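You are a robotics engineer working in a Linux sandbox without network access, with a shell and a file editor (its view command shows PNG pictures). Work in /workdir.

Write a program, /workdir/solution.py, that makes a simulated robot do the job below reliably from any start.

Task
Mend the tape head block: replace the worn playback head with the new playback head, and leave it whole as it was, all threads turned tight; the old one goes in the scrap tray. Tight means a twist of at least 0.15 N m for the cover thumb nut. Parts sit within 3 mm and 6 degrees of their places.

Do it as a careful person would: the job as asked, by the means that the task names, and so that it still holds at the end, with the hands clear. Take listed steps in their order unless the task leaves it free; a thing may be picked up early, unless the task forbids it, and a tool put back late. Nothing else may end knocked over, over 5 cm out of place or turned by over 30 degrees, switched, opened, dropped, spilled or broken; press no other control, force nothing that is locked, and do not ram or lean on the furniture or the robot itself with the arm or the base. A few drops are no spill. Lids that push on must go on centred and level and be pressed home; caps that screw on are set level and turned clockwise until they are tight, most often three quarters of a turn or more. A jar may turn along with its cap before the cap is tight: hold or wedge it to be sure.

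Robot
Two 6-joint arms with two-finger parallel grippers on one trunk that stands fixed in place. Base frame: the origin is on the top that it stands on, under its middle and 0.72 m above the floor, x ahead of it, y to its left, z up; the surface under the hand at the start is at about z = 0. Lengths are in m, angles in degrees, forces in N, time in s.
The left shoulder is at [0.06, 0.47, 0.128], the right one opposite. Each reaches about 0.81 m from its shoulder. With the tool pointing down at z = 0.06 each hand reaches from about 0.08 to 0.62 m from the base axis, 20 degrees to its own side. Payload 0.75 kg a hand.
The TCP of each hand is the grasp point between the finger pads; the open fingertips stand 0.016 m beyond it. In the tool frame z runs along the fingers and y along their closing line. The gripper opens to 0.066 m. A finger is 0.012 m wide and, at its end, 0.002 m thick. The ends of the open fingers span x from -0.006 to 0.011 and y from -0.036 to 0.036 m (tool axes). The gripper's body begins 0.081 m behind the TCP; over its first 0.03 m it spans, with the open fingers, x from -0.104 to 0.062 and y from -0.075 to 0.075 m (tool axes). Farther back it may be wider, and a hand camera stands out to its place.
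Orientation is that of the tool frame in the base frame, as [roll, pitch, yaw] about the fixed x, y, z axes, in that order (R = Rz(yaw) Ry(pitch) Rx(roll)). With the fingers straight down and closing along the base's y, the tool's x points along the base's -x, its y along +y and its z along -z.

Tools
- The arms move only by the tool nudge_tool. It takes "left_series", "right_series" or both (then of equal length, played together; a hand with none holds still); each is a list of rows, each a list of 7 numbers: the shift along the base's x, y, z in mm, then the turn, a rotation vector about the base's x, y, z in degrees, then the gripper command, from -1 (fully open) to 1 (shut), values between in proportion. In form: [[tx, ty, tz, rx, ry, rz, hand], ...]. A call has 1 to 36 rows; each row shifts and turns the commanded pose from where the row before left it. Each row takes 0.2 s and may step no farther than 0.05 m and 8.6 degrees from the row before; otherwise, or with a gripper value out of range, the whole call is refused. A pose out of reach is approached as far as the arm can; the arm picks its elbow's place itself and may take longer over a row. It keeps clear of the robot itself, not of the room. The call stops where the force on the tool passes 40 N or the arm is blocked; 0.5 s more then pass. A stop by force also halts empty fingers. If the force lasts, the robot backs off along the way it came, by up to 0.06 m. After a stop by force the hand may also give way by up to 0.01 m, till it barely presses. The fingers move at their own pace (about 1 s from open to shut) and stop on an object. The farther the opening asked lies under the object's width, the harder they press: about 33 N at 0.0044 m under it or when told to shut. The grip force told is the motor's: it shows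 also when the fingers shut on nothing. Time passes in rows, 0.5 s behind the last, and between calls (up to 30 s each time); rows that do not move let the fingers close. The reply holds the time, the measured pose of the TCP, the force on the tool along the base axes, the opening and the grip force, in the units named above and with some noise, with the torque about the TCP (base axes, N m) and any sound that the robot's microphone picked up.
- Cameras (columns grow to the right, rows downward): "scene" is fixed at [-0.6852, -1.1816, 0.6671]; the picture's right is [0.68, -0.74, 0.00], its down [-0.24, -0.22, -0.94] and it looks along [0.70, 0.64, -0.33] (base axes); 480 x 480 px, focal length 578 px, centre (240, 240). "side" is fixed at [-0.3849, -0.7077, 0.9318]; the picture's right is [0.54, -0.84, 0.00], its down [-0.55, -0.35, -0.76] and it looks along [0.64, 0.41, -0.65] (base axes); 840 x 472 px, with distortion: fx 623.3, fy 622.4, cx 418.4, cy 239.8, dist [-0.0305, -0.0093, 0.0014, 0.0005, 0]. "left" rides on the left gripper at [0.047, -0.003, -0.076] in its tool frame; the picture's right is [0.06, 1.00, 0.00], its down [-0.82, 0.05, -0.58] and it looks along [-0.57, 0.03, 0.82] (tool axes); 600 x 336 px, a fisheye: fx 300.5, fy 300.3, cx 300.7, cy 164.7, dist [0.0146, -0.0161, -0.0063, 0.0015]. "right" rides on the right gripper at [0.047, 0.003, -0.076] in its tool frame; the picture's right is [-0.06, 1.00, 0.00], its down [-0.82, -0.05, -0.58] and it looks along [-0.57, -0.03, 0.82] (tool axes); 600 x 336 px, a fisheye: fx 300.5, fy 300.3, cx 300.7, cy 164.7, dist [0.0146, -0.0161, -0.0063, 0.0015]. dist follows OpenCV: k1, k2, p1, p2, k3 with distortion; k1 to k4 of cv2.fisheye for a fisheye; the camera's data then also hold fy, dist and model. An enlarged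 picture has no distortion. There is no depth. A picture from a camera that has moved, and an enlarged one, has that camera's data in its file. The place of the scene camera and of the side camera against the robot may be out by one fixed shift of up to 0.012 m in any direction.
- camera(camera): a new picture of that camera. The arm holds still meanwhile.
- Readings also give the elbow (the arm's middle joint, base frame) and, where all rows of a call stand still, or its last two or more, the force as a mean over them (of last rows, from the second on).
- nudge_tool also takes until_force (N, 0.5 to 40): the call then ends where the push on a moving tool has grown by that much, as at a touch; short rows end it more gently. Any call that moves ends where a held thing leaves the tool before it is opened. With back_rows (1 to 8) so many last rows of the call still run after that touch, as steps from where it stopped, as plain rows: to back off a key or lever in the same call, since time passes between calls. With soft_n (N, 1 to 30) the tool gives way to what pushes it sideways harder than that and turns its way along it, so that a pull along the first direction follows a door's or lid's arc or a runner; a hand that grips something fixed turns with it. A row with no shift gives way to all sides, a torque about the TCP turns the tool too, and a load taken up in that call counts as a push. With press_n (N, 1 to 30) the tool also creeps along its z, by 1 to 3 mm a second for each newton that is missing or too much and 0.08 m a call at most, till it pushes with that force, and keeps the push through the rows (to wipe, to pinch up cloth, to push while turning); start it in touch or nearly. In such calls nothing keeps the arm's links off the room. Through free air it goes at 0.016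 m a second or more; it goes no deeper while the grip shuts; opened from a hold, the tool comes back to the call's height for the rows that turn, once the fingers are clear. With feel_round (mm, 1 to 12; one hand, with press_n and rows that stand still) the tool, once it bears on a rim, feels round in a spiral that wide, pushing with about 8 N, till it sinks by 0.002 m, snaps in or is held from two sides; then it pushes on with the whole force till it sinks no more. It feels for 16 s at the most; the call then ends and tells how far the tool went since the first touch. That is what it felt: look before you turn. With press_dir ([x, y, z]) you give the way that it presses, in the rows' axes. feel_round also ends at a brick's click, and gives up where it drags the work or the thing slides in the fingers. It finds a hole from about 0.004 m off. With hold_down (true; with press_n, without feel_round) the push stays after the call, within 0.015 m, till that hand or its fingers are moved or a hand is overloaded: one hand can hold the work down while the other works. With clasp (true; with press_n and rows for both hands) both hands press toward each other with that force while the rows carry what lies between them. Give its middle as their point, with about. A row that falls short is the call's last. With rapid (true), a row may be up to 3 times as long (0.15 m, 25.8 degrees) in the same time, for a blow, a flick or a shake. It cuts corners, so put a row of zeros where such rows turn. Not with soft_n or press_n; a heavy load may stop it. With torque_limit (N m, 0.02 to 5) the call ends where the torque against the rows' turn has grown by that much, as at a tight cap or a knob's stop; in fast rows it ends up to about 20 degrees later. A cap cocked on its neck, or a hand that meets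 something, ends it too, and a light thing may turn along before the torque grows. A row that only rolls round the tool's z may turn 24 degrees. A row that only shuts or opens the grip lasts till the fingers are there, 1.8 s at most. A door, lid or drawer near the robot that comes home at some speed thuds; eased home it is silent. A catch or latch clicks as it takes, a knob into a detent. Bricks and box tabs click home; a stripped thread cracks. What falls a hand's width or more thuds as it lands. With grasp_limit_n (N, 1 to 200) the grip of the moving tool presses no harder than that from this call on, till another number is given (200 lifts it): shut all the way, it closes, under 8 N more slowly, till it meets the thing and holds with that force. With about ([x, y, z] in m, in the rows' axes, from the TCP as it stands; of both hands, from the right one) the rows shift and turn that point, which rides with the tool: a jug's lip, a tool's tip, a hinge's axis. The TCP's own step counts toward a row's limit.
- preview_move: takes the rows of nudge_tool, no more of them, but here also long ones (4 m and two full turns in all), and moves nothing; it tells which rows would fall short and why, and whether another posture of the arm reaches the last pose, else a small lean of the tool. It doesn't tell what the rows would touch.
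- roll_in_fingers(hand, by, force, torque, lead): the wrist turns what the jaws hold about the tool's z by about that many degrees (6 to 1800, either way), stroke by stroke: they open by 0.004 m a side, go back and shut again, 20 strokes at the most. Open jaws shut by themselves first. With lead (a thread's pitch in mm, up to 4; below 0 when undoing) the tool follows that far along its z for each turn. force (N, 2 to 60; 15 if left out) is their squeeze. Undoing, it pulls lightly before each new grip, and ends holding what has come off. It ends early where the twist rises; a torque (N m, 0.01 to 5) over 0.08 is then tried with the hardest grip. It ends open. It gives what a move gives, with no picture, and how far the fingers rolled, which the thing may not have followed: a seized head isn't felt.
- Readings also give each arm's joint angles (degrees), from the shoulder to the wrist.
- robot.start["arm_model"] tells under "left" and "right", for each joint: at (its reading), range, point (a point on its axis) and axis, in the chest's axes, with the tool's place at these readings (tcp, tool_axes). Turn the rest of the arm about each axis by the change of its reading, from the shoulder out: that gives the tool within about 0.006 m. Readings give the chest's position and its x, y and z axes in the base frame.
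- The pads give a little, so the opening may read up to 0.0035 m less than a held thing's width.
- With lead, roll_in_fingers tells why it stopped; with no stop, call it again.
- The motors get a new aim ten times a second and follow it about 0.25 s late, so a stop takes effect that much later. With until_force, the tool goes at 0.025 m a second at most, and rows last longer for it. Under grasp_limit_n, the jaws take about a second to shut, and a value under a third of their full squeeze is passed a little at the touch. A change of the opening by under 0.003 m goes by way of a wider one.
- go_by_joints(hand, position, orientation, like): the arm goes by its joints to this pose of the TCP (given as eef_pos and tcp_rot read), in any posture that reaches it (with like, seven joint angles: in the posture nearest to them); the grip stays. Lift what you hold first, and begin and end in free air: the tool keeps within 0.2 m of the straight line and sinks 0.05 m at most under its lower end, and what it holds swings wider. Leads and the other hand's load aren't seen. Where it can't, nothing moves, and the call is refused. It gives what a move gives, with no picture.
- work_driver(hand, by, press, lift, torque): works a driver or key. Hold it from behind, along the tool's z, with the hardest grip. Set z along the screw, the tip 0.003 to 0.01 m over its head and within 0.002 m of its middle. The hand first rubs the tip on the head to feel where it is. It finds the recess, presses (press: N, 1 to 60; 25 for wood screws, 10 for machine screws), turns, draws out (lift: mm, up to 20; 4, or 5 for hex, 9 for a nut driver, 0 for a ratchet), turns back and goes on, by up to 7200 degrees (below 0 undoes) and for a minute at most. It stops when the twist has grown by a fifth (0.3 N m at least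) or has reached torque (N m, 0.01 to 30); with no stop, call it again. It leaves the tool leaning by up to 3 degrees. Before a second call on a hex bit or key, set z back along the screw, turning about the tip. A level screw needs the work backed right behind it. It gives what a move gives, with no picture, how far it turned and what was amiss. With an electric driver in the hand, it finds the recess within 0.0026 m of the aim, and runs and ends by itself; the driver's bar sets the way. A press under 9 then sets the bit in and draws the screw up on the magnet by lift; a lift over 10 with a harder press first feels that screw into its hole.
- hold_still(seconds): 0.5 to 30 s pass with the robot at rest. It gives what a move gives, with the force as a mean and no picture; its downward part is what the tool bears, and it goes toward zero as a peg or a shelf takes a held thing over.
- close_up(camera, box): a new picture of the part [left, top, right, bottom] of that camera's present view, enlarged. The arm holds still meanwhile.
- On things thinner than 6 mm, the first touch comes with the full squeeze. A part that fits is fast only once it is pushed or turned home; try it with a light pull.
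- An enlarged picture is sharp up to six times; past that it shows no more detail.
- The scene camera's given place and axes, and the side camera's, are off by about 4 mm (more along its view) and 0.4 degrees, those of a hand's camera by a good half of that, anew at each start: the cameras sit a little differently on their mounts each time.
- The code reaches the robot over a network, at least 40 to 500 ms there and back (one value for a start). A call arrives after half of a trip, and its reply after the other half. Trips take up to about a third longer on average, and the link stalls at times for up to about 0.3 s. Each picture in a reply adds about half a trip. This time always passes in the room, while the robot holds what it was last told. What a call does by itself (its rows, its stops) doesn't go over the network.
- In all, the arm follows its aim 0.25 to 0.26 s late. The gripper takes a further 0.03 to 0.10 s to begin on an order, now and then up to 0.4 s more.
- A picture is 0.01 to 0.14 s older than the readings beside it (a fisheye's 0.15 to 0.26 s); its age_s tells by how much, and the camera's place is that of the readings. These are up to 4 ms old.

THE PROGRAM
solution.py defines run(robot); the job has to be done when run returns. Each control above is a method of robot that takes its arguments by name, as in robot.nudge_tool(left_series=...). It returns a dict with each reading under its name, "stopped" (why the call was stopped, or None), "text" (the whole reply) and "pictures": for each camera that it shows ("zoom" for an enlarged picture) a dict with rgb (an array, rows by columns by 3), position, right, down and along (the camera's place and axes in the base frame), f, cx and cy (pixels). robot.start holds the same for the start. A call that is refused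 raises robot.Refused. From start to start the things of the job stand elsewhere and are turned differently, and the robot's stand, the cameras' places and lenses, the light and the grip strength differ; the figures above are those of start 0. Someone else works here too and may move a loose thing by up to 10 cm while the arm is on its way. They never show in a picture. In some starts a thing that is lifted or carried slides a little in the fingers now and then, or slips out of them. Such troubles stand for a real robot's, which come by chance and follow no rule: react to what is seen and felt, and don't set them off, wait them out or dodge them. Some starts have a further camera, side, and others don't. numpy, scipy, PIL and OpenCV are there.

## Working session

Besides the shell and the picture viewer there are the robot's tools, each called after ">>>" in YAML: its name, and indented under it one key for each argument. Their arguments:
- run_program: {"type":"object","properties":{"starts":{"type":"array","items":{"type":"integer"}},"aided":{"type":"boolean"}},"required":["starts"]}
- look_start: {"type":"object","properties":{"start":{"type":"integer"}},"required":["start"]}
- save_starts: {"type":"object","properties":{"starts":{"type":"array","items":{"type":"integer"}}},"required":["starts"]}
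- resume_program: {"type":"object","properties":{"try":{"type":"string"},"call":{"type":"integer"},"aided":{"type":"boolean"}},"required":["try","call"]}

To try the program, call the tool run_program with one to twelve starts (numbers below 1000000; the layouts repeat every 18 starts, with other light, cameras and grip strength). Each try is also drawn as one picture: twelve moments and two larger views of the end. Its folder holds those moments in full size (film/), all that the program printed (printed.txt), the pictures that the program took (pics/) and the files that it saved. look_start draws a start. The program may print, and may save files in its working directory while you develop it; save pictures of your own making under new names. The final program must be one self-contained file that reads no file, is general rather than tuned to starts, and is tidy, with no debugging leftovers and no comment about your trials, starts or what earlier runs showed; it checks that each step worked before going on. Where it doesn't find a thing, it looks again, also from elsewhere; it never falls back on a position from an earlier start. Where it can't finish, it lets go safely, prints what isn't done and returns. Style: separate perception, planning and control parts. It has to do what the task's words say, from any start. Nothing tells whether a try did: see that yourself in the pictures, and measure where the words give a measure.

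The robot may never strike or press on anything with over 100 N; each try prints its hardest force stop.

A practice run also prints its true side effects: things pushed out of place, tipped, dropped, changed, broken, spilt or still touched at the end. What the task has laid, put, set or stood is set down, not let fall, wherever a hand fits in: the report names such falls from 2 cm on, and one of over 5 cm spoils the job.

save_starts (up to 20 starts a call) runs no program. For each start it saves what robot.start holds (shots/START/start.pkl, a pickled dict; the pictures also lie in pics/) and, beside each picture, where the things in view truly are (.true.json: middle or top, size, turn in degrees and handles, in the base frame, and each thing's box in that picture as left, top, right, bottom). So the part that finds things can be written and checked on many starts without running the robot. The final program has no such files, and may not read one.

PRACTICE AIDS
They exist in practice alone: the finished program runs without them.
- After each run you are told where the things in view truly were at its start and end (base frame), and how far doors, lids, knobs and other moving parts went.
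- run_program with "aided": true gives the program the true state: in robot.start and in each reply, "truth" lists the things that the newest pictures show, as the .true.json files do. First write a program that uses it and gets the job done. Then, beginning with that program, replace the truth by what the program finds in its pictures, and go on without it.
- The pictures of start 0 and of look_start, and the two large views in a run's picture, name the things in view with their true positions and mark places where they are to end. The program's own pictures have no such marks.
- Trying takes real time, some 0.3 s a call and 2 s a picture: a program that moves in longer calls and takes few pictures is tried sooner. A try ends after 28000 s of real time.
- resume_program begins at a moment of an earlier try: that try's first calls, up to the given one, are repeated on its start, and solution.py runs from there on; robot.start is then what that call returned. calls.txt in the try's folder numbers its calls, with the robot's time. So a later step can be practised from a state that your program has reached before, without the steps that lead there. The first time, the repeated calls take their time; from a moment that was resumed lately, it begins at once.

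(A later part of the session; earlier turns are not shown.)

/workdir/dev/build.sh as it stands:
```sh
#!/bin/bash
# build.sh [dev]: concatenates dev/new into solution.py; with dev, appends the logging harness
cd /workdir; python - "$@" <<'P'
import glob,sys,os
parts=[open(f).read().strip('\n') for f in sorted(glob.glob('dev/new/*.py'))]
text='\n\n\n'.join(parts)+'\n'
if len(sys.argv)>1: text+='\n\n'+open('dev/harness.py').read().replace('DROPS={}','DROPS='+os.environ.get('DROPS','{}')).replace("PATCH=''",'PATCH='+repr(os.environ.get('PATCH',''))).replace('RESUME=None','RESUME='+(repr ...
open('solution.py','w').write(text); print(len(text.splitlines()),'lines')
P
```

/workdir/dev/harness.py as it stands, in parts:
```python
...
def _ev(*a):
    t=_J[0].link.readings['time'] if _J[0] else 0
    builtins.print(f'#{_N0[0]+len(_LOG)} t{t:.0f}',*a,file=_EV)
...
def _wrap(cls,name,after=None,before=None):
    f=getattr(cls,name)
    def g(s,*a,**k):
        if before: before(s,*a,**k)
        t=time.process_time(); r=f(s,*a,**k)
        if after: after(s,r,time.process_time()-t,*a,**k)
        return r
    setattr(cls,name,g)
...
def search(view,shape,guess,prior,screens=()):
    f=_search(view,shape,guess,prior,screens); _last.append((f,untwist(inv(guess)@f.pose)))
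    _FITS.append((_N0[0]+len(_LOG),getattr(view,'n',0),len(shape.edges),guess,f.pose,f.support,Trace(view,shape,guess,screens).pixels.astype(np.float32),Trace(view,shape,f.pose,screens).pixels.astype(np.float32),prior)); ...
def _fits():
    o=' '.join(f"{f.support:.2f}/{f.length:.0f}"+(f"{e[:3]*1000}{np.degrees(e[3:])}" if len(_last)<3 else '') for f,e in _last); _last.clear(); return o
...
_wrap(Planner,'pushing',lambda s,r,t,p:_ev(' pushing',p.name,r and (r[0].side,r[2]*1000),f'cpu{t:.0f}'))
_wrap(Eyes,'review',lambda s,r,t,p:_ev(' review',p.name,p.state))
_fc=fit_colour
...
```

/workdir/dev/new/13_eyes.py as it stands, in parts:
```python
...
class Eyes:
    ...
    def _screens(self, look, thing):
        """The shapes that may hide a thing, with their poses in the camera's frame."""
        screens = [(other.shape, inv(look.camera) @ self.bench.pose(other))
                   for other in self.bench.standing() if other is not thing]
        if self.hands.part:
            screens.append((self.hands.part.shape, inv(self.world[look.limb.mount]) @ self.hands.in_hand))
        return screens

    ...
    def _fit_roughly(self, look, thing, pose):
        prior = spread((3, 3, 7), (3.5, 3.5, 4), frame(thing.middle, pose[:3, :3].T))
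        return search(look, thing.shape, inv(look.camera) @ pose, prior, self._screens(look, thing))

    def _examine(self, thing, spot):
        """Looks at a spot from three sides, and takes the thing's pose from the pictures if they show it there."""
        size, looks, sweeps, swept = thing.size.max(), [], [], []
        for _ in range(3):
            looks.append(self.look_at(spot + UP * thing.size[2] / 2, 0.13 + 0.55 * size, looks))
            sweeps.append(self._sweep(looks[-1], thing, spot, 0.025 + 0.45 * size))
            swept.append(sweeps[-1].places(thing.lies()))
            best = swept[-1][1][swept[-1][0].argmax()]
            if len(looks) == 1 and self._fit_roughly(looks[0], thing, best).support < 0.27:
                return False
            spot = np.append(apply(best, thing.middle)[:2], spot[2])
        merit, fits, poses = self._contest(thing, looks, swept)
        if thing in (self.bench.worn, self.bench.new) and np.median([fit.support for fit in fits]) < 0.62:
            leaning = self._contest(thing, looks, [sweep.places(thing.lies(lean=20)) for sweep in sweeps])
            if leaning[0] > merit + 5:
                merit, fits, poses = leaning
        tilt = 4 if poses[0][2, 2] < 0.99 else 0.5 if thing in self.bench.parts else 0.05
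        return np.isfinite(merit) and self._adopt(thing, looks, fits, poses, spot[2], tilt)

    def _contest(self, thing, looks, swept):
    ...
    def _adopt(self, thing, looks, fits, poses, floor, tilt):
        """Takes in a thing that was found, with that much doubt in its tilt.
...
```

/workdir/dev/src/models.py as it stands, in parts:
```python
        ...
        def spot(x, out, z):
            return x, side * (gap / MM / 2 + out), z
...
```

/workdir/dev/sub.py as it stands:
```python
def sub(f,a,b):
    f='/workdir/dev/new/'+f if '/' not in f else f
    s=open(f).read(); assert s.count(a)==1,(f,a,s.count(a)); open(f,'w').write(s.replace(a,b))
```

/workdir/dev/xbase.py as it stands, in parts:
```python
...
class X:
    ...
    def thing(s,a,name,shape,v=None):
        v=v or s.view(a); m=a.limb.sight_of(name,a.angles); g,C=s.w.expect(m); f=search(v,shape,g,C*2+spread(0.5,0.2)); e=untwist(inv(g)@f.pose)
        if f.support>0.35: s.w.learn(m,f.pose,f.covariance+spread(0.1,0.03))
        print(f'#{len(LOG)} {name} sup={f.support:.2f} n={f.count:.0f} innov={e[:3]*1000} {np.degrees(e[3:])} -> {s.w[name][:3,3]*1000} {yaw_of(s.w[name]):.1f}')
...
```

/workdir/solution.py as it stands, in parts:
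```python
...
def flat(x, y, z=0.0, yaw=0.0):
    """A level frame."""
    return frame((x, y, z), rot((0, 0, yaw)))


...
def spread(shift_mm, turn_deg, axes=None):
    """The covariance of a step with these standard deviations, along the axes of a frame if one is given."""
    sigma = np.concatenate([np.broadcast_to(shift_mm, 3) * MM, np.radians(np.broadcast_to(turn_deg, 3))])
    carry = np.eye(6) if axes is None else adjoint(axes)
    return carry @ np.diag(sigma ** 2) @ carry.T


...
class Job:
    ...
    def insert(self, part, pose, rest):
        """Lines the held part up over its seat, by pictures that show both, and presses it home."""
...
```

```bash
cd /workdir; cat > /tmp/e5.py <<'EOF'
import sys; sys.path.insert(0,'/workdir/dev')
from sub import sub
E='/workdir/dev/new/13_eyes.py'
sub(E,'''        return np.isfinite(merit) and self._adopt(thing, looks, fits, poses, spot[2], tilt)
''','''        if not (np.isfinite(merit) and self._adopt(thing, looks, fits, poses, spot[2], tilt)):
            return False
        turned = self._end_for_end(thing, looks) if thing is self.bench.block else None
        return turned is None or self._adopt(thing, looks, *turned, spot[2], tilt)

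    def _end_for_end(self, thing, looks):
        """The fits and poses of a found thing turned end for end, if that explains the pictures better; else None."""
        pose, half_turn = self.bench.pose(thing), flat(0, 0, 0, 180)
        fits = [self._fit_roughly(look, thing, pose) for look in looks]
        turned = [search(look, thing.shape, fit.pose @ half_turn, spread(1, 0.5), self._screens(look, thing))
                  for look, fit in zip(looks, fits)]
        gain = sum(fit.evidence for fit in turned) - sum(fit.evidence for fit in fits)
        return (turned, [pose @ half_turn] * len(looks)) if gain > 0 else None
''')
sub('/workdir/dev/harness.py','''_wrap(Eyes,'review',''','''_wrap(Eyes,'_end_for_end',lambda s,r,t,*a:_ev(' ends',r is not None,_fits()),lambda s,*a:_last.clear())
_wrap(Eyes,'review',''')
EOF
python3 /tmp/e5.py
PATCH='
_c=Eyes._contest
def _wrong(s,th,looks,swept):
    m,f,p=_c(s,th,looks,swept)
    if th is s.bench.block:
        H=flat(0,0,0,180); p=[x@H for x in p]; f=[search(l,th.shape,x.pose@H,spread(3,3)) for l,x in zip(looks,f)]
    return m,f,p
Eyes._contest=_wrong
' dev/build.sh dev '' 2; grep -n "^RESUME\|^STEPS" solution.py
```

```text
2599 lines
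2491:RESUME=''
2492:STEPS=2
```

>>> run_program:
  starts: [301,300,288,311,295]
  aided: true

```text
start 301: the program ran to its end; ended at 83 s after 35 calls; force stops 0; side effects: none; picture: runs/044_start301/film.png
truly, at the start (base frame, m): head block plate middle [0.175, -0.149, 0.037], turned -127.0 degrees; tape guide middle [0.191, -0.06, 0.032], turned -127.0 degrees; tape guide middle [0.094, -0.188, 0.032], turned -127.0 degrees; hum shield middle [0.146, -0.187, 0.037], turned -127.0 degrees; head cover middle [0.175, -0.149, 0.067], turned -127.0 degrees; erase head middle [0.204, -0.11, 0.035], turned -127.0 degrees; record head middle [0.175, -0.149, 0.035], turned -127.0 degrees; playback head middle [0.181, -0.392, 0.016], turned -47.0 degrees; cover thumb nut middle [0.229, -0.078, 0.069], turned -127.0 degrees; cover thumb nut middle [0.122, -0.219, 0.069], turned -127.0 degrees; worn playback head middle [0.146, -0.187, 0.035], turned -127.0 degrees; scrap top [0.245, 0.057, 0.004], turned -85.0 degrees; spare head board middle [0.304, -0.377, 0.009], turned -76.0 degrees; head block leaflet middle [0.528, -0.464, 0.133], turned -82.0 degrees
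truly, at the end (base frame, m): head block plate middle [0.175, -0.149, 0.037], turned -127.0 degrees; tape guide middle [0.191, -0.06, 0.032], turned -127.0 degrees; tape guide middle [0.094, -0.188, 0.032], turned -127.0 degrees; hum shield middle [0.146, -0.187, 0.037], turned -127.0 degrees; head cover middle [0.175, -0.149, 0.067], turned -127.0 degrees; erase head middle [0.204, -0.11, 0.035], turned -127.0 degrees; record head middle [0.175, -0.149, 0.035], turned -127.0 degrees; playback head middle [0.181, -0.392, 0.016], turned -47.0 degrees; cover thumb nut middle [0.229, -0.078, 0.069], turned -127.0 degrees; cover thumb nut middle [0.122, -0.219, 0.069], turned -127.0 degrees; worn playback head middle [0.146, -0.187, 0.035], turned -127.0 degrees; scrap top [0.245, 0.057, 0.004], turned -85.0 degrees; spare head board middle [0.304, -0.377, 0.009], turned -76.0 degrees; head block leaflet middle [0.528, -0.464, 0.133], turned -82.0 degrees
#34 The head block is mended.

start 300: the program ran to its end; ended at 80 s after 35 calls; force stops 0; side effects: none; picture: runs/044_start300/film.png
truly, at the start (base frame, m): head block plate middle [0.217, -0.097, 0.037], turned -138.0 degrees; tape guide middle [0.248, -0.012, 0.032], turned -138.0 degrees; tape guide middle [0.13, -0.12, 0.032], turned -138.0 degrees; hum shield middle [0.181, -0.129, 0.037], turned -138.0 degrees; head cover middle [0.217, -0.097, 0.067], turned -138.0 degrees; erase head middle [0.252, -0.064, 0.035], turned -138.0 degrees; record head middle [0.217, -0.097, 0.035], turned -138.0 degrees; playback head middle [0.351, -0.269, 0.016], turned -101.0 degrees; cover thumb nut middle [0.282, -0.037, 0.069], turned -138.0 degrees; cover thumb nut middle [0.152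, -0.156, 0.069], turned -138.0 degrees; worn playback head middle [0.181, -0.129, 0.035], turned -138.0 degrees; scrap top [0.217, 0.114, 0.004], turned -102.0 degrees; scrap tray middle [0.217, 0.114, 0.011], turned -102.0 degrees; spare head board middle [0.209, -0.286, 0.009], turned -73.0 degrees; head block leaflet middle [0.56, -0.548, 0.133], turned -88.0 degrees
truly, at the end (base frame, m): head block plate middle [0.217, -0.097, 0.037], turned -138.0 degrees; tape guide middle [0.248, -0.012, 0.032], turned -138.0 degrees; tape guide middle [0.13, -0.12, 0.032], turned -138.0 degrees; hum shield middle [0.181, -0.129, 0.037], turned -138.0 degrees; head cover middle [0.217, -0.097, 0.067], turned -138.0 degrees; erase head middle [0.252, -0.064, 0.035], turned -138.0 degrees; record head middle [0.217, -0.097, 0.035], turned -138.0 degrees; playback head middle [0.351, -0.269, 0.016], turned -101.0 degrees; cover thumb nut middle [0.282, -0.037, 0.069], turned -138.0 degrees; cover thumb nut middle [0.152, -0.156, 0.069], turned -138.0 degrees; worn playback head middle [0.181, -0.129, 0.035], turned -138.0 degrees; scrap top [0.217, 0.114, 0.004], turned -102.0 degrees; spare head board middle [0.209, -0.286, 0.009], turned -73.0 degrees; head block leaflet middle [0.56, -0.548, 0.133], turned -88.0 degrees
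#34 The head block is mended.

start 288: the program ran to its end; ended at 91 s after 37 calls; force stops 0; side effects: none; picture: runs/044_start288/film.png
truly, at the start (base frame, m): head block plate middle [0.138, -0.105, 0.037], turned -97.0 degrees; tape guide middle [0.107, -0.021, 0.032], turned -97.0 degrees; tape guide middle [0.088, -0.18, 0.032], turned -97.0 degrees; hum shield middle [0.133, -0.153, 0.037], turned -97.0 degrees; head cover middle [0.138, -0.105, 0.067], turned -97.0 degrees; erase head middle [0.144, -0.057, 0.035], turned -97.0 degrees; record head middle [0.138, -0.105, 0.035], turned -97.0 degrees; playback head middle [0.318, -0.068, 0.016], turned 35.0 degrees; cover thumb nut middle [0.149, -0.018, 0.069], turned -97.0 degrees; cover thumb nut middle [0.128, -0.192, 0.069], turned -97.0 degrees; scrap top [0.287, 0.104, 0.004], turned -101.0 degrees; spare head board middle [0.243, -0.31, 0.009], turned -89.0 degrees; head block leaflet middle [0.62, -0.521, 0.133], turned -89.0 degrees; tall diffuser block middle [0.416, 0.536, -0.123], turned -86.0 degrees; short diffuser block middle [0.34, 0.536, -0.148], turned -92.0 degrees; first block board middle [0.34, 0.46, -0.18], turned -90.0 degrees
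truly, at the end (base frame, m): head block plate middle [0.138, -0.105, 0.037], turned -97.0 degrees; tape guide middle [0.107, -0.021, 0.032], turned -97.0 degrees; tape guide middle [0.088, -0.18, 0.032], turned -97.0 degrees; hum shield middle [0.133, -0.153, 0.037], turned -97.0 degrees; head cover middle [0.138, -0.105, 0.067], turned -97.0 degrees; erase head middle [0.144, -0.057, 0.035], turned -97.0 degrees; record head middle [0.138, -0.105, 0.035], turned -97.0 degrees; playback head middle [0.318, -0.068, 0.016], turned 35.0 degrees; cover thumb nut middle [0.149, -0.018, 0.069], turned -97.0 degrees; cover thumb nut middle [0.128, -0.192, 0.069], turned -97.0 degrees; scrap top [0.287, 0.104, 0.004], turned -101.0 degrees; spare head board middle [0.243, -0.31, 0.009], turned -89.0 degrees; head block leaflet middle [0.62, -0.521, 0.133], turned -89.0 degrees
#36 The head block is mended.

start 311: the program ran to its end; ended at 85 s after 36 calls; force stops 0; side effects: none; picture: runs/044_start311/film.png
truly, at the start (base frame, m): head block plate middle [0.202, -0.034, 0.037], turned -46.0 degrees; tape guide middle [0.117, -0.005, 0.032], turned -46.0 degrees; tape guide middle [0.228, -0.12, 0.032], turned -46.0 degrees; hum shield middle [0.235, -0.068, 0.037], turned -46.0 degrees; head cover middle [0.202, -0.034, 0.067], turned -46.0 degrees; erase head middle [0.168, 0.001, 0.035], turned -46.0 degrees; playback head middle [0.38, -0.121, 0.016], turned -77.0 degrees; cover thumb nut middle [0.141, 0.03, 0.069], turned -46.0 degrees; cover thumb nut middle [0.263, -0.097, 0.069], turned -46.0 degrees; scrap top [0.256, 0.179, 0.004], turned -105.0 degrees; spare head board middle [0.343, -0.279, 0.009], turned -64.0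 degrees; scrap tray middle [0.256, 0.179, 0.011], turned -105.0 degrees
truly, at the end (base frame, m): head block plate middle [0.202, -0.034, 0.037], turned -46.0 degrees; tape guide middle [0.117, -0.005, 0.032], turned -46.0 degrees; tape guide middle [0.228, -0.12, 0.032], turned -46.0 degrees; hum shield middle [0.235, -0.068, 0.037], turned -46.0 degrees; head cover middle [0.202, -0.034, 0.067], turned -46.0 degrees; erase head middle [0.168, 0.001, 0.035], turned -46.0 degrees; record head middle [0.202, -0.034, 0.035], turned -46.0 degrees; playback head middle [0.38, -0.121, 0.016], turned -77.0 degrees; cover thumb nut middle [0.141, 0.03, 0.069], turned -46.0 degrees; cover thumb nut middle [0.263, -0.097, 0.069], turned -46.0 degrees; worn playback head middle [0.235, -0.068, 0.035], turned -46.0 degrees; scrap top [0.256, 0.179, 0.004], turned -105.0 degrees; head block leaflet middle [0.541, -0.497, 0.133], turned -91.0 degrees; spare head board middle [0.343, -0.279, 0.009], turned -64.0 degrees; scrap tray middle [0.256, 0.179, 0.011], turned -105.0 degrees
#35 The head block is mended.

start 295: the program ran to its end; ended at 90 s after 36 calls; force stops 0; side effects: none; picture: runs/044_start295/film.png
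truly, at the start (base frame, m): head block plate middle [0.353, -0.142, 0.037], turned -42.0 degrees; tape guide middle [0.266, -0.119, 0.032], turned -42.0 degrees; tape guide middle [0.384, -0.226, 0.032], turned -42.0 degrees; hum shield middle [0.388, -0.174, 0.037], turned -42.0 degrees; head cover middle [0.353, -0.142, 0.067], turned -42.0 degrees; erase head middle [0.317, -0.11, 0.035], turned -42.0 degrees; record head middle [0.353, -0.142, 0.035], turned -42.0 degrees; playback head middle [0.347, -0.313, 0.025], turned 35.0 degrees; cover thumb nut middle [0.287, -0.083, 0.069], turned -42.0 degrees; cover thumb nut middle [0.418, -0.201, 0.069], turned -42.0 degrees; worn playback head middle [0.388, -0.174, 0.035], turned -42.0 degrees; scrap top [0.269, 0.081, 0.004], turned -98.0 degrees; spare head board middle [0.311, -0.335, 0.009], turned -106.0 degrees; head block leaflet middle [0.549, -0.517, 0.133], turned -90.0 degrees
truly, at the end (base frame, m): head block plate middle [0.353, -0.142, 0.037], turned -42.0 degrees; tape guide middle [0.266, -0.119, 0.032], turned -42.0 degrees; tape guide middle [0.384, -0.226, 0.032], turned -42.0 degrees; hum shield middle [0.388, -0.174, 0.037], turned -42.0 degrees; head cover middle [0.353, -0.142, 0.067], turned -42.0 degrees; erase head middle [0.317, -0.11, 0.035], turned -42.0 degrees; record head middle [0.353, -0.142, 0.035], turned -42.0 degrees; playback head middle [0.347, -0.313, 0.025], turned 35.0 degrees; cover thumb nut middle [0.287, -0.083, 0.069], turned -42.0 degrees; cover thumb nut middle [0.418, -0.201, 0.069], turned -42.0 degrees; worn playback head middle [0.388, -0.174, 0.035], turned -42.0 degrees; scrap top [0.269, 0.081, 0.004], turned -98.0 degrees; spare head board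 middle [0.311, -0.335, 0.009], turned -106.0 degrees; head block leaflet middle [0.549, -0.517, 0.133], turned -90.0 degrees
#35 The head block is mended.
```

```bash
cd /workdir; for r in runs/044_*; do echo $r; grep -E "ends|examine head|\*\*" $r/events.txt | cut -c1-200; done
```

```text
runs/044_start288
#27 t55  ends True 0.63/429 0.57/541 0.69/389 0.70/466 0.71/490 0.79/383
#27 t55  examine head block [ 128. -140.    0.] True  [ 146.  -103.9   -0. ] yaw-96 up1.00 cpu11
#36 t83 ** The head block is mended.
runs/044_start295
#26 t54  ends True 0.61/414 0.68/467 0.58/468 0.69/444 0.78/527 0.70/424
#26 t54  examine head block [ 372. -140.    0.] True  [ 350.2 -146.     0. ] yaw-42 up1.00 cpu10
#35 t84 ** The head block is mended.
runs/044_start300
#25 t45  ends True 0.59/483 0.69/384 0.65/585 0.71/435 0.77/378 0.74/645
#25 t45  examine head block [300. -92.   0.] True  [209.9 -98.5   0.1] yaw-137 up1.00 cpu12
#34 t74 ** The head block is mended.
runs/044_start301
#25 t47  ends True 0.68/340 0.68/446 0.54/422 0.73/351 0.73/466 0.64/389
#25 t47  examine head block [ 188. -188.    0.] True  [ 166.9 -145.     0. ] yaw-127 up1.00 cpu11
#34 t76 ** The head block is mended.
runs/044_start311
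#26 t49  ends True 0.60/360 0.75/324 0.61/537 0.69/400 0.81/331 0.67/501
#26 t49  examine head block [168.  -8.   0.] True  [211.8 -33.6   0. ] yaw-45 up1.00 cpu11
#35 t79 ** The head block is mended.
```

```bash
cd /workdir; awk 'length>120 {print FILENAME": "FNR}' dev/new/*.py; DROPS="{'cover':(0.7,1),'shield':(0.25,1),'nut':(0.1,1),'head':(0.25,1)}" dev/build.sh dev; rm -rf dev/new_045; cp -r dev/new dev/new_045; grep -n "^RESUME\|^STEPS\|^DROPS\|^PATCH" solution.py
```

```text
2599 lines
2491:RESUME=None
2492:STEPS=None
2493:DROPS={'cover':(0.7,1),'shield':(0.25,1),'nut':(0.1,1),'head':(0.25,1)}
2494:PATCH=''
```

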